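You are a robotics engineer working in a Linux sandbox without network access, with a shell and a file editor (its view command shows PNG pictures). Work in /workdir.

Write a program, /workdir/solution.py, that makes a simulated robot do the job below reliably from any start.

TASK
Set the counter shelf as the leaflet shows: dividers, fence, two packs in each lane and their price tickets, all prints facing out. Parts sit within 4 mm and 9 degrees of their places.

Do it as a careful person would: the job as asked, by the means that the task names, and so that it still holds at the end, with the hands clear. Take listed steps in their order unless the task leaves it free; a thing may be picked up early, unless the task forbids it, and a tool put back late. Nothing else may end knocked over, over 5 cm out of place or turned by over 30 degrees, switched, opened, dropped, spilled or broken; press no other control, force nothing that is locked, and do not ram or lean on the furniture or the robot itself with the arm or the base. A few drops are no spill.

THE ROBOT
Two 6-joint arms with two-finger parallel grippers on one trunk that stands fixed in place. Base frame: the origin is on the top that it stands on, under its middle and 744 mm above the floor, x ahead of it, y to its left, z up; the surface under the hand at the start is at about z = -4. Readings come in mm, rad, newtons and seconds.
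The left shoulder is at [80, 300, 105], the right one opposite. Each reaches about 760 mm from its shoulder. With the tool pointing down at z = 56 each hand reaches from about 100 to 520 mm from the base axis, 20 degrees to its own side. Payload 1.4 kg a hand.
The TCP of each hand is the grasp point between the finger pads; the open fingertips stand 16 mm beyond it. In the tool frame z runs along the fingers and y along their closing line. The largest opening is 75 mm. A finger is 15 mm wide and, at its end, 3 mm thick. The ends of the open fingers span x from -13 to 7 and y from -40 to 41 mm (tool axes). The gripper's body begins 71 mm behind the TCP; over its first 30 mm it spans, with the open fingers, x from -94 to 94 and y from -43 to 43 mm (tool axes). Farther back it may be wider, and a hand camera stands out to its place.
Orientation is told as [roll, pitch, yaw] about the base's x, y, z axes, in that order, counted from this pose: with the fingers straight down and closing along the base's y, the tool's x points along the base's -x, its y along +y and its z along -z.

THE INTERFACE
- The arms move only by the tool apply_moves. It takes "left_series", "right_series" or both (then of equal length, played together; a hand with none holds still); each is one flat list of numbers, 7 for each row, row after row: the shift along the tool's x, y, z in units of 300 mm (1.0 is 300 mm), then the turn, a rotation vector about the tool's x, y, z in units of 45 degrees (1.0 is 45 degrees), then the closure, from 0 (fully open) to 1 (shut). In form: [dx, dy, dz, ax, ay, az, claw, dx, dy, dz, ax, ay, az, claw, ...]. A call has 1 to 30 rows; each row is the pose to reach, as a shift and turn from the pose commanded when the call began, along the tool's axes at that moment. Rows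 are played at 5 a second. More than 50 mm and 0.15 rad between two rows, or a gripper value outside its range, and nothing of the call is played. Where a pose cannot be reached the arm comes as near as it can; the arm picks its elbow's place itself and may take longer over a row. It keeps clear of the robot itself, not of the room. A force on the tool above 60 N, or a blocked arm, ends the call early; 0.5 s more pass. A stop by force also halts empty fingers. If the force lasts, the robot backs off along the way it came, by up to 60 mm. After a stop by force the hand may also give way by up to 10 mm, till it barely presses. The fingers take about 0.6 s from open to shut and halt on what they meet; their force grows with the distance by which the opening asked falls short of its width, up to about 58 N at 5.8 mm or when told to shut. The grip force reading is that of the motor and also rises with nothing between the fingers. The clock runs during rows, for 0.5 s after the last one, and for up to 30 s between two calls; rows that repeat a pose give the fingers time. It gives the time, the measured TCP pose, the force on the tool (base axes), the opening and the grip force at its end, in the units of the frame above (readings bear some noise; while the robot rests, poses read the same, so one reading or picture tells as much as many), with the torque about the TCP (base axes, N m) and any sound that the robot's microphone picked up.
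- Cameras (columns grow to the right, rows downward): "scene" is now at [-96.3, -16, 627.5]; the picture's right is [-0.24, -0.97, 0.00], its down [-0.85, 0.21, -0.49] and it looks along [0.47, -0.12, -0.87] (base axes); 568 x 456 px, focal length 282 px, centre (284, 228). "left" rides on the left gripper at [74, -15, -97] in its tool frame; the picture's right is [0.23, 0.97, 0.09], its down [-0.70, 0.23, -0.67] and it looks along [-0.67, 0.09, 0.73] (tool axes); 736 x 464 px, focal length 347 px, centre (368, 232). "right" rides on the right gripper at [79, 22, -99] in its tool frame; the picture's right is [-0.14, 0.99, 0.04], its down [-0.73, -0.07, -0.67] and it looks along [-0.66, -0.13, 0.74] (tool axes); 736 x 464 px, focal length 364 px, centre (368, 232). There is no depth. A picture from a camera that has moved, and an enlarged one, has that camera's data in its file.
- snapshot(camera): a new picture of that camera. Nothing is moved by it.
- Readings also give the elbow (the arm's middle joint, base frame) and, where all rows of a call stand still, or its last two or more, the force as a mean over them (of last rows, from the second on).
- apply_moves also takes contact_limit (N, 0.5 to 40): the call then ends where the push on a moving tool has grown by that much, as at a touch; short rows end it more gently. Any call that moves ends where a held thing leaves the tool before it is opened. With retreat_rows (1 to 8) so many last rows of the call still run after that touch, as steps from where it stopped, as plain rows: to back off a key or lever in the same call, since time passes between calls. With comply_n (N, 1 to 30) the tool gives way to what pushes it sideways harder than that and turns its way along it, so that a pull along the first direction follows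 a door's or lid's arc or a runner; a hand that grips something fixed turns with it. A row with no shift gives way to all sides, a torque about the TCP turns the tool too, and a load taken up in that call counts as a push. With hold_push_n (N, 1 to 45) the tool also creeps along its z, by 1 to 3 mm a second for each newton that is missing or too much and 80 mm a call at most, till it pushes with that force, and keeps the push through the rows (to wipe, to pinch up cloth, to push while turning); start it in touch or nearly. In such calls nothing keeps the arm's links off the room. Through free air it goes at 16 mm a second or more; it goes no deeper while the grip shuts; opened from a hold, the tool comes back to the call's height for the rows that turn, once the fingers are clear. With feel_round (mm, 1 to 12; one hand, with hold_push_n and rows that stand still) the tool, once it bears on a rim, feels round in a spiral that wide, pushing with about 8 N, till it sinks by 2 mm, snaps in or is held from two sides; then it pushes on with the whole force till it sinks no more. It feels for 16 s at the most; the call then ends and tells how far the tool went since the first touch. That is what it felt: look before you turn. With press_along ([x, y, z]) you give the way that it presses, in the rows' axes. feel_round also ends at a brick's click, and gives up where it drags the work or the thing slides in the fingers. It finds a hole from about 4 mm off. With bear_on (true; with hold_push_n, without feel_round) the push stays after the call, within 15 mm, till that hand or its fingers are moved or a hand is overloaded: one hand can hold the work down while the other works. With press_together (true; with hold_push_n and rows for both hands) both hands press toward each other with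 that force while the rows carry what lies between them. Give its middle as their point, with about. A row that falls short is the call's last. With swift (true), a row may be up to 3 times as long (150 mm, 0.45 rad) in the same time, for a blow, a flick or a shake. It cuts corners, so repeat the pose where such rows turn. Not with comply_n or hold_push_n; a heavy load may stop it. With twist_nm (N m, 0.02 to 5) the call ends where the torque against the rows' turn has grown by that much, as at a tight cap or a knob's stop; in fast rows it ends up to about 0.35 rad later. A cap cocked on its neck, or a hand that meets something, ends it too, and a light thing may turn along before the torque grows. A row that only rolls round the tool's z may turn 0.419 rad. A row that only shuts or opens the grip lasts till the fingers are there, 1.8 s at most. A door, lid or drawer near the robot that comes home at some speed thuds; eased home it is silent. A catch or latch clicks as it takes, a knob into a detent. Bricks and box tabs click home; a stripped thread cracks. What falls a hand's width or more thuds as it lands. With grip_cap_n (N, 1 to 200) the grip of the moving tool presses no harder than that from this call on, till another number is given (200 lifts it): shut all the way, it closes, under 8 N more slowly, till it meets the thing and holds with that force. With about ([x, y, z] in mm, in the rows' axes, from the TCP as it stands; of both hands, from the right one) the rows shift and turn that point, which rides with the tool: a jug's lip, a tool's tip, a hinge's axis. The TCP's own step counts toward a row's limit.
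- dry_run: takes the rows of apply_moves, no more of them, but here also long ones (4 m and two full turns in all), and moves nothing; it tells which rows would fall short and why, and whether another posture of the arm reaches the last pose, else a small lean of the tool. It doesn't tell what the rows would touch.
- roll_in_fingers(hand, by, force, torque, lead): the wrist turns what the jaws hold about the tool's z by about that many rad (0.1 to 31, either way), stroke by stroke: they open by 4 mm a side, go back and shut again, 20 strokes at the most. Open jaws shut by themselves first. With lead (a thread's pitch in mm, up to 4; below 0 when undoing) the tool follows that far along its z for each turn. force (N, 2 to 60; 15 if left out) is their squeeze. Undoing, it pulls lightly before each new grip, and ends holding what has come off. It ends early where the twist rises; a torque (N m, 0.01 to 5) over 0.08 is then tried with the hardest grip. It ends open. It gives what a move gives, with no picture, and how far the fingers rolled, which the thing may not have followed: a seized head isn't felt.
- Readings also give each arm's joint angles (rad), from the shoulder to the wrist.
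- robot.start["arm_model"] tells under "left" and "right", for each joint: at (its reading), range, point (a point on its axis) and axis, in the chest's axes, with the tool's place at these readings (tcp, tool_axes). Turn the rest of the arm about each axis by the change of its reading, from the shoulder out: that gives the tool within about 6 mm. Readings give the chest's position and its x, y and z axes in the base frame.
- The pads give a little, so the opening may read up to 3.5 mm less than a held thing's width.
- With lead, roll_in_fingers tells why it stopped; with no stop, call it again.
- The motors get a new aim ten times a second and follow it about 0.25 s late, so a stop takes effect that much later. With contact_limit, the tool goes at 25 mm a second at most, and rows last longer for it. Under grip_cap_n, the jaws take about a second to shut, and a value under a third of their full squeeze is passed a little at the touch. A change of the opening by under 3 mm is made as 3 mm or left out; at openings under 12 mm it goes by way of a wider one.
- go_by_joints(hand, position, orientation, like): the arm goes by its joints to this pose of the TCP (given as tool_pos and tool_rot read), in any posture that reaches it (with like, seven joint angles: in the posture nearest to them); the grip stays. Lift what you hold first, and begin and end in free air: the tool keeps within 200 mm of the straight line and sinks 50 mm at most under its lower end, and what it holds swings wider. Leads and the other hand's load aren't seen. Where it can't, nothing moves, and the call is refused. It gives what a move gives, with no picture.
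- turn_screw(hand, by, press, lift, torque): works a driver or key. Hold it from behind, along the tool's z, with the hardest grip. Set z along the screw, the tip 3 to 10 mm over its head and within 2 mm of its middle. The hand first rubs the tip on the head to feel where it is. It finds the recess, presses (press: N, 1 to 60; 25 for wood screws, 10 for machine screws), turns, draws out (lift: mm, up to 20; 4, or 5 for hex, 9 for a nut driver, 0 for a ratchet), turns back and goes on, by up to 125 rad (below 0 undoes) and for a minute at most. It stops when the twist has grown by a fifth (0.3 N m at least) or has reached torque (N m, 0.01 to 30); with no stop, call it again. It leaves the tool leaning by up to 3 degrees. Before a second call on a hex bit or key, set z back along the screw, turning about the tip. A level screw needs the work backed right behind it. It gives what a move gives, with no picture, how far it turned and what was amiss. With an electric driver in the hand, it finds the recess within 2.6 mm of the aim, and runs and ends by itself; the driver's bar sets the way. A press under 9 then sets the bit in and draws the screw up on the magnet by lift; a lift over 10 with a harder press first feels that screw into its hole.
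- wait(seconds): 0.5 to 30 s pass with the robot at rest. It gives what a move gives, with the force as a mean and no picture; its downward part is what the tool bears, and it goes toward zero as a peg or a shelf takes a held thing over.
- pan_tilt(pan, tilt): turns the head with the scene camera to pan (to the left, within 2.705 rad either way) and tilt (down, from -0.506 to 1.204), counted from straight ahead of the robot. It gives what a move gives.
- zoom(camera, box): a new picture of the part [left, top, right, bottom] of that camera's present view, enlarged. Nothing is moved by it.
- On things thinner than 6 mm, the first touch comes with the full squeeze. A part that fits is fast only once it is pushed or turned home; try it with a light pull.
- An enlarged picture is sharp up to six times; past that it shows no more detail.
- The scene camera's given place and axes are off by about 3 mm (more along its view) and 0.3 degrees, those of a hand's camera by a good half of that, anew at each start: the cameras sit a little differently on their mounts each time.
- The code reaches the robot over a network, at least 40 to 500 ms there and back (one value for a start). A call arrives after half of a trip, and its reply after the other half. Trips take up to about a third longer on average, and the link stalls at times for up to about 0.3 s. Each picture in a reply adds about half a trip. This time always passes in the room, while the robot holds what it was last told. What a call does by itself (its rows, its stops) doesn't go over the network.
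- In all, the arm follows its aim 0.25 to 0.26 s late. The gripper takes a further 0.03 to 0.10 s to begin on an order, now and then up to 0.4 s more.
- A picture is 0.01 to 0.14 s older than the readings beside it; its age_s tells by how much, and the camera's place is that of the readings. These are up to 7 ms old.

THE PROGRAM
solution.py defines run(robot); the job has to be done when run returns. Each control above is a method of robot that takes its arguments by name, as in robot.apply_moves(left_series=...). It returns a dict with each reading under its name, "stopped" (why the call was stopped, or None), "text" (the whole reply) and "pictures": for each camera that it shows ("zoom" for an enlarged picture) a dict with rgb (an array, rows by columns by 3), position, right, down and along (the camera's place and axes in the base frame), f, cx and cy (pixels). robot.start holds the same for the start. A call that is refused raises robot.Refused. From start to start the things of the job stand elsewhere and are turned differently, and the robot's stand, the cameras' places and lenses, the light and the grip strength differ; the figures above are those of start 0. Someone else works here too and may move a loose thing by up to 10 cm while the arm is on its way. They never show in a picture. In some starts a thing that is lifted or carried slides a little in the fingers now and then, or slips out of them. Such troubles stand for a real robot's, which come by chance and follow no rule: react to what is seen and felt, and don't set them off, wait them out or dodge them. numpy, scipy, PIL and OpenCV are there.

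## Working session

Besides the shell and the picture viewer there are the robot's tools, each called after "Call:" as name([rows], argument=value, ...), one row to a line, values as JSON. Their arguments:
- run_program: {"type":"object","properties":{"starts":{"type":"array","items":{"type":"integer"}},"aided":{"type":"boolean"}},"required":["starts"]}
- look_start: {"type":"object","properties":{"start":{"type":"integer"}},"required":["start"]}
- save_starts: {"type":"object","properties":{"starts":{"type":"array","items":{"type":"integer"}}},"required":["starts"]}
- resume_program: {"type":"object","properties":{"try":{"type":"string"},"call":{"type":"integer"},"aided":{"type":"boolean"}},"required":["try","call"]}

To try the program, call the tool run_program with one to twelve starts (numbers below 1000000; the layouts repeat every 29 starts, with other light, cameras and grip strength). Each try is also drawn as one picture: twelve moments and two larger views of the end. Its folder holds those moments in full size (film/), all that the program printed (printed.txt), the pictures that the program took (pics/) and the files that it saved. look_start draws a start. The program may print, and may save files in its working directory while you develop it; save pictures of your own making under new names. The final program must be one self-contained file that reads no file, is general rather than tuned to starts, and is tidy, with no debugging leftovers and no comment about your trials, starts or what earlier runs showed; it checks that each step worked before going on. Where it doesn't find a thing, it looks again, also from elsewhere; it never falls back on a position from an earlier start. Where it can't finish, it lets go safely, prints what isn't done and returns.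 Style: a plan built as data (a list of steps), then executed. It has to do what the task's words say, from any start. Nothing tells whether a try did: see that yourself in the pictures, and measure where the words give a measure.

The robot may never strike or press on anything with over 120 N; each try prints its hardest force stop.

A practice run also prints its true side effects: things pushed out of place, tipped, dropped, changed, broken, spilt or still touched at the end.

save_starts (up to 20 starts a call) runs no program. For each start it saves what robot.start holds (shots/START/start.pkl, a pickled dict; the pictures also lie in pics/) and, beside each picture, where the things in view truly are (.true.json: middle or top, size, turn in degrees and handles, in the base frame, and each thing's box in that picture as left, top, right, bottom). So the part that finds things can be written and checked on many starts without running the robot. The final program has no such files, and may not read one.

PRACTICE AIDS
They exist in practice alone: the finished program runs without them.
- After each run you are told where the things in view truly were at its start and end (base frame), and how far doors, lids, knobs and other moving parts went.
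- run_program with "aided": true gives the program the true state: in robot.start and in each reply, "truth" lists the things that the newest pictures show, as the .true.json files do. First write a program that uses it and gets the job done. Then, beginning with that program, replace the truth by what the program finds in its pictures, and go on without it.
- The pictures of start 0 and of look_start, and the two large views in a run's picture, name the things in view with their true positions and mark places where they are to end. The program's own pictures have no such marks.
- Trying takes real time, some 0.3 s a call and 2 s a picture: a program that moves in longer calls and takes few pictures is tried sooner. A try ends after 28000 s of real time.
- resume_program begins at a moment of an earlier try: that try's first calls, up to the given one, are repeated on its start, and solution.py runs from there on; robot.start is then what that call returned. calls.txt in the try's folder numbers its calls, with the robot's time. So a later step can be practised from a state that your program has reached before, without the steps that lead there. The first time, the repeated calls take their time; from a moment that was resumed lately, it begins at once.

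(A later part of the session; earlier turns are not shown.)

```bash
cd /workdir && wc -l src/*.py exp/dbg.py && cat src/00_head.py src/10_kin.py src/50_arm.py
```

```text
    12 src/00_head.py
   149 src/10_kin.py
   117 src/20_shapes.py
   112 src/22_things.py
    47 src/24_body.py
   262 src/30_vision.py
   185 src/40_survey.py
   154 src/45_world.py
   125 src/50_arm.py
   224 src/60_plan.py
   131 src/70_rig.py
   339 src/75_work.py
   100 src/80_job.py
   106 exp/dbg.py
  2063 total
"""Set up the counter shelf as its leaflet shows: dividers, fence, packs and price tickets."""

import itertools
import math
from contextlib import suppress
from dataclasses import dataclass
from functools import cache, cached_property

import cv2
import numpy as np
from scipy import ndimage
from scipy.spatial.transform import Rotation


# ---------------------------------------------------------------------------
# Poses and arm kinematics
# ---------------------------------------------------------------------------
# A pose is a 4 x 4 matrix in mm. A posture is (azimuth, shoulder, elbow, wrist
# pitch, wrist yaw, roll), counted the same way for both arms.

HANDS = ("left", "right")
ARM_BASE = {"left": np.array([60.0, 300.0, 105.0]), "right": np.array([60.0, -300.0, 105.0])}
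SHOULDER_OUT, UPPER_ARM, FOREARM, FOREARM_BEND, WRIST_LINK = 20.0, 264.03, 252.24, 0.2402, 74.0
WRIST_TO_TCP = np.array([44.0, 0.0, 166.3])
Q_LOW = np.array([-2.583, -1.536, 0.035, -1.536, -1.536, -2.059])
Q_HIGH = np.array([2.583, 2.059, 3.054, 1.536, 1.536, 2.059])
# About how far the hand moves for one radian of each joint.
LEVERS = np.array([400.0, 400.0, 320.0, 240.0, 180.0, 120.0])
TOOL_DOWN = np.diag([-1.0, 1.0, -1.0])
UP = np.array([0.0, 0.0, 1.0])


def rot_x(a):
    c, s = math.cos(a), math.sin(a)
    return np.array([[1, 0, 0], [0, c, -s], [0, s, c]])


def rot_y(a):
    c, s = math.cos(a), math.sin(a)
    return np.array([[c, 0, s], [0, 1, 0], [-s, 0, c]])


def rot_z(a):
    c, s = math.cos(a), math.sin(a)
    return np.array([[c, -s, 0], [s, c, 0], [0, 0, 1]])


def rot_of(vector):
    return cv2.Rodrigues(np.asarray(vector, float))[0]


def vector_of(rotation):
    return Rotation.from_matrix(rotation).as_rotvec()


def pose(position=(0, 0, 0), rotation=np.eye(3)):
    out = np.eye(4)
    out[:3, :3], out[:3, 3] = rotation, position
    return out


def inverse(p):
    return pose(-p[:3, :3].T @ p[:3, 3], p[:3, :3].T)


def apply(p, points):
    return np.asarray(points, float) @ p[:3, :3].T + p[:3, 3]


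def shifted(p, shift):
    return pose(p[:3, 3] + shift, p[:3, :3])


def between(a, b, share):
    turn = vector_of(a[:3, :3].T @ b[:3, :3])
    return pose(a[:3, 3] + share * (b[:3, 3] - a[:3, 3]), a[:3, :3] @ rot_of(share * turn))


def gap(a, b):
    """Distance and angle between two poses."""
    return (float(np.linalg.norm(a[:3, 3] - b[:3, 3])),
            float(np.linalg.norm(vector_of(a[:3, :3].T @ b[:3, :3]))))


def wrap(angle):
    return (angle + math.pi) % (2 * math.pi) - math.pi


def unit(vector):
    return vector / np.maximum(np.linalg.norm(vector, axis=-1, keepdims=True), 1e-9)


def yaw_of(p):
    return math.atan2(p[1, 0], p[0, 0])


def chain(hand, q):
    """A point on each joint's axis, the axes, and the tool's pose."""
    plane = rot_z(q[0])
    out, side = plane[:, 0], plane[:, 1]

    def link(length, angle):
        return length * (out * math.sin(angle) + UP * math.cos(angle))

    pitch = q[1] + q[2] + q[3]
    shoulder = ARM_BASE[hand] + SHOULDER_OUT * out
    elbow = shoulder + link(UPPER_ARM, q[1])
    wrist = elbow + link(FOREARM, q[1] + q[2] - FOREARM_BEND)
    hub = wrist + link(WRIST_LINK, pitch)
    mount = plane @ rot_y(pitch - math.pi) @ rot_x(q[4])
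    axes = mount @ rot_z(q[5]) @ TOOL_DOWN
    return (np.array([ARM_BASE[hand], shoulder, elbow, wrist, hub, hub]),
            np.array([UP, side, side, side, mount[:, 0], mount[:, 2]]),
            pose(hub + axes @ WRIST_TO_TCP, axes))


def forward(hand, q):
    return chain(hand, q)[2]


def jacobian(hand, q):
    """Shift of the TCP and turn of the tool (base axes) for each joint."""
    points, axes, tool = chain(hand, q)
    return np.vstack([np.cross(axes, tool[:3, 3] - points).T, axes.T])


def posture(hand, tool, margin=0.0):
    """The posture that gives this tool pose, or None where a joint can't take it."""
    axes = tool[:3, :3]
    hub = tool[:3, 3] - axes @ WRIST_TO_TCP - ARM_BASE[hand]
    azimuth = math.atan2(hub[1], hub[0])
    local = rot_z(-azimuth) @ axes @ TOOL_DOWN
    wrist_yaw = -math.asin(max(-1.0, min(1.0, local[1, 2])))
    pitch = math.pi + math.atan2(local[0, 2], local[2, 2])
    roll = math.atan2(local[1, 0], local[1, 1])
    out = math.hypot(hub[0], hub[1]) - SHOULDER_OUT - WRIST_LINK * math.sin(pitch)
    up = hub[2] - WRIST_LINK * math.cos(pitch)
    cosine = (out * out + up * up - UPPER_ARM ** 2 - FOREARM ** 2) / (2 * UPPER_ARM * FOREARM)
    if abs(cosine) > 0.985:
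        return None
    bend = math.acos(cosine)
    shoulder = math.atan2(out, up) - math.atan2(FOREARM * math.sin(bend), UPPER_ARM + FOREARM * cosine)
    elbow = bend + FOREARM_BEND
    q = np.array([azimuth, shoulder, elbow, wrap(pitch - shoulder - elbow), wrist_yaw, roll])
    return q if np.all(q >= Q_LOW + margin) and np.all(q <= Q_HIGH - margin) else None


def way_length(postures):
    return float(np.linalg.norm(np.diff(postures, axis=0) * LEVERS, axis=1).sum())


def steps_between(hand, start, goal):
    """Postures on the way from start to goal, each within one row of the last."""
    count = math.ceil(np.abs(goal - start).max() / 0.13)
    while True:
        path = np.linspace(start, goal, count + 1)
        tools = [forward(hand, q) for q in path]
        over = max((max(np.divide(gap(a, b), (36, 0.13))) for a, b in zip(tools, tools[1:])), default=0)
        if over <= 1:
            return path[1:]
        count = math.ceil(count * over)


# ---------------------------------------------------------------------------
# An arm, and where it truly is
# ---------------------------------------------------------------------------

# Expected errors: joint zeros (6), sag of shoulder and elbow (2), place (3), lean (2) and scale of the stand.
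# Then shifts and turns: of the camera on its bracket, of the tool as it is just now, and of a held part.
ERROR_SPREAD = np.repeat([0.03, 0.006, 7.0, 0.004, 0.008, 1.3, 0.003, 1.8, 0.005, 0], [6, 2, 3, 2, 1, 3, 3, 3, 3, 6])
BRACKET, PASSING, SLIDE = slice(14, 20), slice(20, 26), slice(26, 32)
# How a part may have shifted and turned between the fingers, in the tool's axes.
SLIDING = np.array([1.0, 0.3, 1.0, 0.003, 0.02, 0.003])


def nudge(change):
    return pose(change[:3], rot_of(change[3:]))


class Arm:
    """Maps between postures as read and poses in the world, and learns that map from pictures (a Kalman filter)."""

    def __init__(self, hand, mount):
        self.hand, self.mount, self.base = hand, mount, ARM_BASE[hand]
        self.q = self.opening = None
        self.part = self.grasp = None  # what the hand holds, and its pose in the tool's frame when it was taken
        self.forget()

    def forget(self):
        self.errors, self.covariance, self.sightings = 0 * ERROR_SPREAD, np.diag(ERROR_SPREAD ** 2), 0

    def arrive(self, q):
        """The farther the arm has gone, the less is left of the tool's passing error."""
        kept = np.ones_like(self.errors)
        kept[PASSING] = 0.96 * math.exp(-way_length([q if self.q is None else self.q, q]) / 600)
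        self.q, self.errors = q, kept * self.errors
        self.covariance = np.outer(kept, kept) * self.covariance + np.diag((1 - kept ** 2) * ERROR_SPREAD ** 2)

    def hold(self, part, grasp=None):
        self.part, self.grasp = part, grasp
        self.errors[SLIDE] = self.covariance[SLIDE] = self.covariance[:, SLIDE] = 0

    def expect_slide(self, size):
        self.covariance[SLIDE, SLIDE] += np.diag(size * SLIDING) ** 2

    @staticmethod
    def bend(q, errors):
        upper, fore = math.sin(q[1]), math.sin(q[1] + q[2] - FOREARM_BEND)
        return errors[:6] + (0, errors[6] * (upper + 0.7 * fore), errors[7] * fore, 0, 0, 0)

    def tool(self, q=None, errors=None):
        q, errors = self.q if q is None else q, self.errors if errors is None else errors
        tool, lean, passing = forward(self.hand, q + self.bend(q, errors)), rot_of((*errors[11:13], 0)), errors[PASSING]
        position = self.base + errors[8:11] + passing[:3] + (1 + errors[13]) * lean @ (tool[:3, 3] - self.base)
        return pose(position, rot_of(passing[3:]) @ lean @ tool[:3, :3])

    def camera(self, q=None, errors=None):
        return self.tool(q, errors) @ self.mount @ nudge((self.errors if errors is None else errors)[BRACKET])

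    def held(self, errors=None):
        """The held part's pose in the tool's frame."""
        return nudge((self.errors if errors is None else errors)[SLIDE]) @ self.grasp

    def load(self):
        return self.part.body(self.held()) if self.part else Boxes()

    def reach(self, tool, margin=0.0):
        """The posture that brings the tool to this pose, or None."""
        errors, passing, lean = self.errors, self.errors[PASSING], rot_of((*self.errors[11:13], 0))
        position = self.base + lean.T @ (tool[:3, 3] - self.base - errors[8:11] - passing[:3]) / (1 + errors[13])
        bent = posture(self.hand, pose(position, lean.T @ rot_of(-passing[3:]) @ tool[:3, :3]), -0.2)
        if bent is None:
            return None
        q = bent - self.bend(bent - errors[:6], errors)
        return q if min((q - Q_LOW).min(), (Q_HIGH - q).min()) >= margin else None

    def reach_leaning(self, tool, pivot, most, margin=0.03):
        """As reach, but the tool may lean outward about the pivot, by as little as will do."""
        across = unit(np.cross(tool[:3, 3] - self.base, UP))
        for lean in np.arange(0, most + 1e-6, 0.025):
            q = self.reach(pose(pivot, rot_of(lean * across)) @ pose(-pivot) @ tool, margin)
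            if q is not None:
                return q
        return None

    def rates(self, seems, pivot):
        """How a pose that depends on the errors shifts, and turns about the pivot, with each of them."""
        undo, steps = inverse(seems(self.errors)), np.maximum(0.01 * ERROR_SPREAD, 1e-4)
        moves = np.array([seems(self.errors + step) @ undo for step in np.diag(steps)])
        return np.hstack([moves[:, :3] @ (*pivot, 1) - pivot, moves[:, (2, 0, 1), (1, 2, 0)]]).T / steps

    def doubt(self, q):
        """The variance of the TCP's place in this posture, as the hand's camera would judge it."""
        rates = self.rates(lambda errors: self.camera(q, errors), self.tool(q)[:3, 3])[:3]
        return np.trace(rates @ self.covariance @ rates.T)

    def learn(self, view, shape, scale, seems, noise, blockers):
        """Learn from a shape whose pose in the view is seems(errors). Returns the fit."""
        tcp = self.tool()[:3, 3]
        rates = self.rates(seems, tcp)
        gain = self.covariance @ rates.T
        spread = rates @ gain + np.diag(np.repeat([noise, noise / 350], 3) ** 2)
        loose = np.vstack([np.linalg.cholesky(spread), np.zeros(6)])
        fit = Fit([view], shape, seems(self.errors), scale, loose, tcp, blockers)
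        if fit.search(5000 if self.sightings < 4 else 800).verdict:
            information = fit.information[:6, :6]
            self.errors = self.errors + gain @ np.linalg.solve(spread, fit.change[:6])
            self.covariance -= gain @ information @ np.linalg.solve(np.eye(6) + spread @ information, gain.T)
            self.covariance = (self.covariance + self.covariance.T) / 2
        return fit

    def locate(self, view, scenery, noise):
        """Learn from how the hand's view shows scenery whose places are known this well. Returns the verdict."""
        fit = self.learn(view, scenery, 1.0, lambda errors: view.at @ inverse(self.camera(None, errors)), noise,
                         self.load().placed(self.tool()).grown(2.5))
        view.move_to(self.camera())
        self.sightings += bool(fit.verdict) and fit.seen > 150
        return fit.verdict

    def watch_part(self, view, blockers, from_hand):
        """Learn from how the hand's view or the scene camera's shows the held part. Returns the verdict."""
        def seems(errors):
            at = self.tool(None, errors) @ self.held(errors)
            return view.at @ inverse(self.camera(None, errors)) @ at if from_hand else at

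        return self.learn(view, self.part.shape, self.part.scale, seems, 0.3 if from_hand else 0.7, blockers).verdict
```

```bash
cd /workdir && cat src/70_rig.py src/75_work.py
```

```text
# ---------------------------------------------------------------------------
# Driving the robot
# ---------------------------------------------------------------------------

# How far friction lets each joint trail its aim. Shaking the aim by this much brings the joint onto it.
FRICTION = np.array([4, 18, -14, 11, 12, 10]) / 1000
# How far each joint gives under a torque, in rad for each N mm.
COMPLIANCE = 1e-3 / np.array([80, 80, 80, 25, 25, 25])
EMPTY_LIFT = 0.3


class Setback(Exception):
    """Something went otherwise than planned; the job takes stock and tries again."""


class Rig:
    """The robot's controls, in terms of postures and views."""

    def __init__(self, robot):
        self.robot, self.pictures = robot, robot.start["pictures"]
        self.arms = [Arm(hand, inverse(forward(hand, self.posture_in(robot.start, hand)))
                         @ camera_pose(self.pictures[hand])) for hand in HANDS]
        self.read(robot.start)
        self.aim = {arm: arm.q for arm in self.arms}
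        self.trim = {arm: UP * EMPTY_LIFT for arm in self.arms}  # a shift in x and y, and a lift in N
        self.closure = dict.fromkeys(self.arms, 0.0)

    @staticmethod
    def posture_in(reply, hand):
        j, side = reply[f"{hand}_joint angles"], 1 if hand == "left" else -1
        return np.array([-side * j[0], j[1], j[3], j[4], side * (j[5] - math.pi / 2), side * j[6]])

    def read(self, reply):
        for arm in self.arms:
            arm.q, arm.opening = self.posture_in(reply, arm.hand), reply[f"{arm.hand}_gripper_width"]
        return reply

    def wake(self):
        """Raise each arm a little by its joints, so that its aim is known exactly."""
        for arm in self.arms:
            aim = arm.q - (0, 0.12, 0, 0, 0, 0)
            tool = forward(arm.hand, aim)
            angles = Rotation.from_matrix(tool[:3, :3] @ TOOL_DOWN).as_euler("xyz")
            with suppress(self.robot.Refused):
                self.read(self.robot.go_by_joints(hand=arm.hand, position=tool[:3, 3].tolist(),
                                                  orientation=angles.tolist()))
                self.aim[arm] = aim

    def play(self, arm, postures, **options):
        for first in range(0, len(postures), 30):
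            some, rows = postures[first:first + 30], []
            for q in some:
                step = inverse(forward(arm.hand, self.aim[arm])) @ forward(arm.hand, q)
                rows += [*step[:3, 3] / 300, *vector_of(step[:3, :3]) * 4 / math.pi, self.closure[arm]]
            try:
                reply = self.read(self.robot.apply_moves(**{f"{arm.hand}_series": list(map(float, rows))}, **options))
            except self.robot.Refused as refusal:
                raise Setback(f"a move was refused: {refusal}") from refusal
            self.aim[arm] = arm.q if reply["stopped"] else some[-1]
            if reply["stopped"]:
                raise Setback(f"the {arm.hand} arm stopped: {reply['stopped']}")

    def trimmed(self, arm, q):
        """The aim that brings the arm to this posture in spite of its sag."""
        rates, (x, y, lift) = jacobian(arm.hand, q), self.trim[arm]
        shift = np.linalg.lstsq(rates, [x, y, 0, 0, 0, 0], rcond=None)[0].clip(-0.04, 0.04)
        return (q + shift + COMPLIANCE * rates[2] * lift).clip(Q_LOW, Q_HIGH)

    def follow(self, arm, postures):
        self.play(arm, [self.trimmed(arm, q) for q in postures])

    def travel(self, arm, corners):
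        corners = [self.aim[arm], *corners[1:]]
        self.follow(arm, [q for a, b in zip(corners, corners[1:]) for q in steps_between(arm.hand, a, b)])

    def glide(self, arm, postures):
        """Go slowly through these postures, shaking off the joints' friction. Returns how far off the last it rests."""
        strengths = np.r_[np.ones(len(postures)), np.linspace(1.5, 0.45, 8), 0]
        shakes = np.outer(strengths * (-1.0) ** np.arange(len(strengths)), FRICTION)
        self.follow(arm, [*postures, *[postures[-1]] * 9] + shakes)
        return (arm.tool(arm.q) - arm.tool(postures[-1]))[:3, 3]

    def settle(self, arm, postures):
        """Glide through free air, and learn from how far off the arm came to rest."""
        off = self.glide(arm, postures)
        if np.any(np.abs(off) > (8, 8, 18)):
            raise Setback(f"something holds the {arm.hand} arm back")
        steady = 0.8 * off - 0.5 * off.clip((-1, -1, -2), (1, 1, 2))
        give = COMPLIANCE @ jacobian(arm.hand, arm.q)[2] ** 2
        self.trim[arm] = (self.trim[arm] - steady / (1, 1, give)).clip((-5, -5, -1), (5, 5, 4))

    def bear(self, arm, weight):
        self.trim[arm][2] = EMPTY_LIFT + weight

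    def open_to(self, arm, opening, force=200):
        self.closure[arm] = 1 - min(opening / FULL_OPENING, 1.0)
        self.play(arm, [self.aim[arm]] * 3, grip_cap_n=force)

    def body(self):
        """The robot as it stands now."""
        return POLE + joined(stand_body(arm.hand) + arm_body(arm.hand, arm.q + arm.bend(arm.q, arm.errors)).grown(5)
                             + gripper_body(arm.opening, arm.mount[:3, 3]).placed(arm.tool(arm.q)).grown(2)
                             for arm in self.arms)

    def hand_view(self, arm):
        picture = self.robot.snapshot(camera=arm.hand)["pictures"][arm.hand]
        fingers = gripper_body(arm.opening)[:2 * len(FINGER)].placed(arm.tool(arm.q)).grown(1.5)
        return View(picture, arm.camera(arm.q), fingers + POLE + joined(
            stand_body(each.hand) + arm_body(each.hand, each.q)[:3] for each in self.arms))

    def zoom(self, corner, share):
        size = np.array(self.pictures["scene"]["rgb"].shape[1::-1])
        box = np.r_[corner * size, (corner + share) * size]
        return self.robot.zoom(camera="scene", box=box.tolist())["pictures"]["zoom"]

    def close_view(self, body):
        """The scene camera's view, enlarged round these boxes."""
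        whole = View(self.pictures["scene"])
        places = whole.pixels(body.corners().reshape(-1, 3)) / whole.size
        share = np.clip(np.ptp(places, axis=0).max(), 1 / 6, 1)
        corner = ((places.min(axis=0) + places.max(axis=0) - share) / 2).clip(0, 1 - share)
        return View(self.zoom(corner, share), blockers=self.body())

    def scene_views(self):
        """The scene camera's whole view: pieced together from enlarged pictures, and plain."""
        tiles = [[self.zoom(np.array([column, row]) / 4, 0.25) for column in range(4)] for row in range(4)]
        pieced = {**tiles[0][0], "rgb": np.vstack([np.hstack([tile["rgb"] for tile in row]) for row in tiles])}
        plain = self.robot.snapshot(camera="scene")["pictures"]["scene"]
        return View(pieced, blockers=self.body()), View(plain, blockers=self.body())


# ---------------------------------------------------------------------------
# Looking round, taking and placing
# ---------------------------------------------------------------------------

GRIP_FORCE = {"pack": 14, "divider": 35, "fence": 45, "ticket": 30}
WEIGHT = {"pack": 0.9, "divider": 0.2, "fence": 0.4, "ticket": 0.1}
# From this height on a part is so far in its slot that it slides home when it is let go.
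SLIDES_HOME = {"divider": 6.0, "fence": 6.5, "ticket": 3.5}
# Where to aim, along and across a part, at each try to set it down.
AIMS = ((0, 0, 0), (0, 0, 0), (0, 1.2, 0), (0, -1.2, 0), (1.8, 0, 0), (-1.8, 0, 0))


class Worker:
    def __init__(self, robot):
        self.rig, self.world = Rig(robot), World()
        self.random = np.random.default_rng(0)
        self.unseen = np.ones(GRID[::10, ::10].shape[:2])
        self.move = self.held = None  # the move in hand, and its part's pose in the tool's frame
        self.way_out = None  # the shift that frees the hand, while it is among things

    # Going about

    def go(self, arm, goal, margin=24.0):
        """Take one arm to a posture; the other one is parked first."""
        for other in self.rig.arms:
            if other is not arm and goal is not PARKED and way_length([other.q, PARKED]) > 40:
                self.go(other, PARKED)
        load = Boxes() if self.held is None else self.move.part.body(self.held)
        route = Room(self.world, arm).route(arm.q, goal, arm.opening, load, margin)
        if route is None:
            raise Setback(f"the {arm.hand} arm finds no free way")
        self.rig.travel(arm, route)

    def line(self, arm, goal, pivot, step):
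        """Postures on the straight way of the tool to a pose. Out of reach, it leans about the pivot (tool frame)."""
        start, postures = arm.tool(arm.q), []
        distance, angle = gap(start, goal)
        for share in np.linspace(0, 1, 2 + int(max(distance, 150 * angle) / step))[1:]:
            tool = between(start @ pose(pivot), goal @ pose(pivot), share)
            postures.append(arm.reach_leaning(tool @ pose(-pivot), tool[:3, 3], 0.4, 0.015))
        if any(q is None for q in postures):
            raise Setback(f"the {arm.hand} arm can't reach")
        return postures

    # Looking

    def survey(self):
        """Find whatever is missing: with the scene camera, and then with the hands' cameras."""
        world = self.world
        for arm in self.rig.arms:
            self.go(arm, PARKED)
        for aside in (PARKED, STRETCHED):
            if aside is PARKED or world.missing or not world.lanes:
                for arm in self.rig.arms:
                    self.rig.travel(arm, [arm.q, aside])
                view, overview = self.rig.scene_views()
                world.take_in_fixtures(world.balance(view), overview)
                if world.lanes and world.shelf.at is not None:
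                    self.take_in(view, 0.1)
        for arm in self.rig.arms:
            self.rig.travel(arm, [arm.q, PARKED])
        if world.shelf.at is None or not world.lanes:
            raise Setback("the shelf or its leaflet is not to be seen")
        for _ in range(6):
            if world.missing:
                self.search()

    def take_in(self, view, left):
        self.world.take_in_parts(view)
        points = level(TABLE + 40, 10)
        self.unseen[view.sees(points.reshape(-1, 3), bodies(self.world.known)).reshape(self.unseen.shape)] *= left

    def search(self):
        """Look with a hand's camera where a missing part is likeliest to be."""
        world, points = self.world, level(TABLE + 40, 10)
        weights = self.unseen * np.exp(-(np.linalg.norm(points - world.shelf.at[:3, 3], axis=-1) / 330) ** 2)
        if any(part.kind != "pack" for part in world.missing):
            weights *= 1 + 30 * world.racks[::10, ::10]
        weights[shadow(bodies((world.shelf, world.leaflet)) + world.walls, TABLE)[::10, ::10] | (points[..., 0] < -60)] = 0
        points, weights = points[weights > 0.02 * weights.max()], weights[weights > 0.02 * weights.max()]
        blockers = bodies(world.known)

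        def merit(view, *_):
            return weights @ (view.sees(points, blockers, 30) & (np.linalg.norm(points - view.eye, axis=1) < 420))

        self.take_in(self.look_from_best(self.rig.arms, merit), 0.05)

    def lookouts(self, arm, merit):
        """Postures with the hand well above everything, the best first, each with its merit."""
        out = []
        for q in self.random.uniform((-2, -0.6, 0.9, 0.7, -0.5, -1.9), (2, 0.7, 1.9, 1.45, 0.5, 1.9), (1200, 6)):
            tool = arm.tool(q)
            if 180 < tool[2, 3] < 280 and tool[2, 2] < -0.6:
                out.append((merit(View(self.rig.pictures[arm.hand], arm.camera(q), POLE), arm, q), q))
        room, margin = Room(self.world, arm), 35 if arm.sightings else 59
        return ((value, q) for value, q in sorted(out, key=lambda each: -each[0])
                if np.all(room.gaps([q], arm.opening) >= (0, margin, margin - 3, 40, 10)))

    def look_from_best(self, arms, merit):
        _, q, arm = max(((*next(self.lookouts(arm, merit), (-1, PARKED)), arm) for arm in arms), key=lambda each: each[0])
        self.calibrate(arm)
        self.go(arm, q)
        return self.look(arm)

    def calibrate(self, arm):
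        """Let an arm learn where it truly is, by looking at the known things from varied postures."""
        rows = self.world.scenery().rows[::12, :3]

        def merit(view, *_):
            return np.sum(view.shows(rows, 50) / np.linalg.norm(rows - view.eye, axis=1).clip(330) ** 2)

        for _ in range(10):
            if arm.sightings >= 5:
                return
            good = [q for _, q in itertools.islice(self.lookouts(arm, merit), 1 + 10 * arm.sightings)] or [READY]
            self.go(arm, max(good, key=lambda q: np.linalg.norm(arm.doubt(q)[:3])), 30 if arm.sightings else 50)
            self.look(arm)
        raise Setback(f"the {arm.hand} arm can't tell where it is")

    def look(self, arm):
        """The hand's view, set right by the known things in it."""
        view = self.rig.hand_view(arm)
        load = Boxes() if self.held is None else self.move.part.body(arm.tool(arm.q) @ self.held).grown(3)
        arm.locate(view, arm.q, self.world.scenery(), load)
        return self.world.balance(view)

    def look_at_shelf(self, arm):
        """The hand's view, set right by the shelf alone."""
        view, shelf = self.look(arm), self.world.shelf
        load = Boxes() if self.held is None else self.move.part.body(arm.tool(arm.q) @ self.held)
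        fit = Fit([view], shelf.shape, shelf.at, shelf.scale, freedom((1.5,) * 3, (0.004,) * 3),
                  arm.tool(arm.q)[:3, 3], (load + bodies(self.world.parts)).grown(1.5)).refine((3, 2, 2))
        if fit.support < 0.4:
            raise Setback("the hand's camera doesn't find the shelf")
        view.move_to(shelf.at @ inverse(fit.at) @ view.at)
        arm.slack = shelf.at @ inverse(fit.at) @ arm.slack
        return view

    def watch_shelf(self):
        """Follow the shelf with the scene camera, whose view is returned."""
        world, shelf, before = self.world, self.world.shelf, self.world.shelf.at
        view = self.rig.close_view(shelf.body().grown(10))
        fit = Fit([view], shelf.shape, shelf.at, shelf.scale, freedom((2, 2, 0), (0, 0, 0.01)),
                  blockers=bodies(world.parts).grown(1.5)).search(500, 2)
        if fit.seen > 100 and fit.support < 0.55:
            view = world.balance(self.rig.close_view(shelf.body().grown(90)))
            fit = find_shelf(view, shelf, (shelf.scale,)) or fit
        if fit.seen > 100 and fit.support >= 0.55:
            world.move_shelf(fit.at)
        distance, angle = gap(before, shelf.at)
        if distance + 140 * angle > 5:
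            raise Setback("the shelf has been moved")
        return view

    def refit(self, part, views, spread, guesses=()):
        """Correct a resting part's pose by these views. Returns whether they show it there."""
        blockers = bodies(self.world.known, [part])
        loose = freedom((spread, spread, 0.8), (0.005, 0.005, spread / 2 / part.half[0]))
        fit = max((Fit(views, part.shape, at, part.scale, loose, blockers=blockers).search(800, 3)
                   for at in guesses or [part.at]), key=lambda each: each.merit)
        if fit.support < 0.45 or paint(views[0], part, fit.at, blockers, 6)[0] < 0.5:
            return False
        self.world.put(part, fit.at)
        return True

    def check_facing(self, part):
        """Make sure which side of a part is its front, by a look at its face."""
        blockers = bodies(self.world.known, [part])

        def merit(view, *_):
            eye, top = apply(inverse(part.at), view.eye), apply(part.at, SIGNS[1::2] * part.half * (1, 1, 0.3))
            return view.sees(top, blockers, 40).all() * abs(eye[1]) / (eye @ eye)

        for _ in range(4):
            if part.kind not in PRINTED_STRIPS or part.front > 0.7:
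                return
            view = self.look_from_best(self.rig.arms, merit)
            self.world.note_facing(view, [each for each in self.world.loose if each.front < 0.7
                                          and each.kind in PRINTED_STRIPS and self.refit(each, [view], 1.5)])

    # Handling

    def take(self, move):
        """Go to a part, close in on it by the hand's camera, grip it and lift it clear."""
        arm, part, grip, world = move.arm, move.part, move.grip, self.world
        self.move = move
        self.go(arm, self.postures(move.source)[1])
        self.watch_shelf()
        self.open_at(move.source)
        self.find_again(3.5)
        self.way_out = UP * (grip.depth + 20)
        for height in (grip.depth + 6, 0):
            for _ in range(3):
                self.rig.settle(arm, self.line(arm, shifted(part.at @ grip.tool, UP * height), FINGERTIP, 4))
                self.find_again(1.5)
                off = (inverse(arm.tool(arm.q)) @ shifted(part.at @ grip.tool, UP * height))[:3, 3]
                if np.all(np.abs(off) < (3, 2 if height else 1.3, 2.5)):
                    break
        held = inverse(arm.tool(arm.q)) @ part.at
        self.rig.open_to(arm, 0, GRIP_FORCE[part.kind])
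        if not self.fingers_hold():
            self.open_at(move.source)
            raise Setback(f"the fingers missed the {part}")
        planned = inverse(grip.tool)
        swing = vector_of(held[:3, :3] @ planned[:3, :3].T)[1]
        self.held, tool = pose(held[:3, 3] * (1, 0, 1), rot_y(swing) @ planned[:3, :3]), arm.tool(arm.q)
        world.put(part, None)
        self.rig.bear(arm, WEIGHT[part.kind])
        self.rig.settle(arm, self.line(arm, shifted(tool, move.source.entry), self.foot, 3))
        self.rig.follow(arm, self.line(arm, shifted(tool, move.source.hover), self.foot, 8))
        self.way_out = None

    def postures(self, site):
        postures = site.postures(self.move.arm, self.move.grip, 0.0)
        if postures is None:
            raise Setback(f"the {self.move.arm.hand} arm can't reach")
        return postures

    def open_at(self, site):
        """Open the fingers as far as the room at this site allows."""
        arm, width = self.move.arm, self.move.grip.width
        space = Room(self.world, arm, [self.move.part]).gaps(self.postures(site)[:2], width + LEAST_PLAY)[:, 1].min()
        self.rig.open_to(arm, width + np.clip(space + LEAST_PLAY / 2, LEAST_PLAY, MOST_PLAY))

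    def find_again(self, spread):
        """Check with the hand's camera that the part to be taken is where the move has it."""
        arm, part, planned = self.move.arm, self.move.part, self.move.part.at
        view = self.look(arm)
        if not self.refit(part, [view], spread):
            self.world.put(part, None)
            raise Setback(f"the {part} is not where it was")
        self.world.note_facing(view, [part])
        if gap(planned, part.at)[1] > 1:
            raise Setback(f"the {part} faces the other way")

    def fingers_hold(self):
        width = self.move.grip.width
        return max(1.5, width - 5) < self.move.arm.opening < width + 3

    @property
    def foot(self):
        """The middle of the held part's underside, in the tool's frame."""
        return apply(self.held, -UP * self.move.part.half[2])

    def check_hold(self, views, spread):
        """Measure how the part lies in the fingers."""
        arm, part = self.move.arm, self.move.part
        tool = arm.tool(arm.q)
        loose = freedom((spread, 0.7, spread), (0.004, spread / 50, 0.004), axes=tool[:3, :3])
        fit = Fit(views, part.shape, tool @ self.held, part.scale, loose, tool[:3, 3], bodies(self.world.known))
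        fit.search(600, 3)
        if fit.support < 0.45:
            raise Setback(f"the {part} is not seen in the fingers")
        self.held = inverse(tool) @ fit.at

    def views_at(self, site):
        """The hand's view and the scene camera's view of a site."""
        if site.seat is None:
            return [self.look(self.move.arm), self.rig.close_view(self.move.part.body(site.at).grown(70))]
        scene = self.watch_shelf()
        return [self.look_at_shelf(self.move.arm), scene]

    def goal(self, shift):
        """The pose of the tool that has the held part so far from its target."""
        site = self.move.target
        return shifted((site.at if site.seat is None else self.world.shelf.at @ site.seat) @ inverse(self.held), shift)

    def misses(self, shift):
        """How far each corner of the held part's foot is off this goal: along, across and up."""
        arm, corners = self.move.arm, apply(self.held, SIGNS[::2] * self.move.part.half)
        return (apply(arm.tool(arm.q), corners) - apply(self.goal(shift), corners)) @ self.move.target.at[:3, :3]

    def line_up(self, aside):
        arm, site = self.move.arm, self.move.target
        for _ in range(4):
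            self.rig.settle(arm, self.line(arm, self.goal(site.entry + aside), self.foot, 4))
            self.check_hold(self.views_at(site), 0.7)
            if np.all(np.abs(self.misses(site.entry + aside)) < ((1.3, 1.0, 4) if site.slotted else (2, 2, 5))):
                return

    def lower(self, start, aside):
        """Lower the held part till it bears. Returns whether it is down."""
        arm, site = self.move.arm, self.move.target
        self.way_out = site.entry
        for height in (*np.linspace(start, -1, 2 + int(start / 11))[1:], -4):
            lag = self.rig.glide(arm, self.line(arm, self.goal(height * UP + aside), self.foot, 2.5))[2]
            if lag > 7 or height + lag < 1.5:
                break
        self.check_hold(self.views_at(site), 0.7)
        return self.misses(0 * UP)[:, 2].max() < (SLIDES_HOME[self.move.part.kind] if site.slotted else 2.5)

    def set_down(self):
        arm, site = self.move.arm, self.move.target
        for aside in np.array(AIMS) @ site.at[:3, :3].T:
            self.line_up(aside)
            if self.lower(site.entry[2], aside):
                break
        else:
            raise Setback(f"the {self.move.part} doesn't go into its place")
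        for _ in range(4):
            off = site.at[:3, :2] @ self.misses(0 * UP).mean(axis=0)[:2]
            if site.slotted or site.seat is None or np.linalg.norm(off) < 1.3:
                return
            aside = aside - 0.6 * off
            self.rig.glide(arm, self.line(arm, self.goal(7 * UP + aside), self.foot, 2.5))
            self.lower(7, aside)

    def leave(self, move):
        """Carry the held part to the move's target, set it down there, let go and see that it stays."""
        world, arm, part, site = self.world, move.arm, move.part, move.target
        self.move = move
        self.go(arm, self.postures(site)[3])
        self.check_hold(self.views_at(site), 2.0)
        self.set_down()
        tool = arm.tool(arm.q)
        self.open_at(site)
        guesses = self.goal(0 * UP) @ self.held, tool @ self.held
        self.held = self.way_out = None
        self.rig.bear(arm, 0)
        world.put(part, guesses[0])
        self.rig.glide(arm, self.line(arm, shifted(tool, UP * (move.grip.depth + 20)), FINGERTIP, 3))
        views = self.views_at(site)
        if not self.refit(part, views, 0.5 if site.slotted else 1.5, guesses):
            world.put(part, None)
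            raise Setback(f"the {part} didn't stay where it was put")
        world.note_facing(views[0], [part])

    def back_off(self):
        """After a setback, see whether the part is still held, and draw the hand out from among the things."""
        if self.held is not None and not self.fingers_hold():
            print(f"The {self.move.part} has slipped out of the fingers.")
            self.held = None
            self.rig.bear(self.move.arm, 0)
        if self.way_out is not None:
            arm, way, self.way_out = self.move.arm, self.way_out, None
            with suppress(Setback):
                self.rig.glide(arm, self.line(arm, shifted(arm.tool(arm.q), way), FINGERTIP, 3))
```

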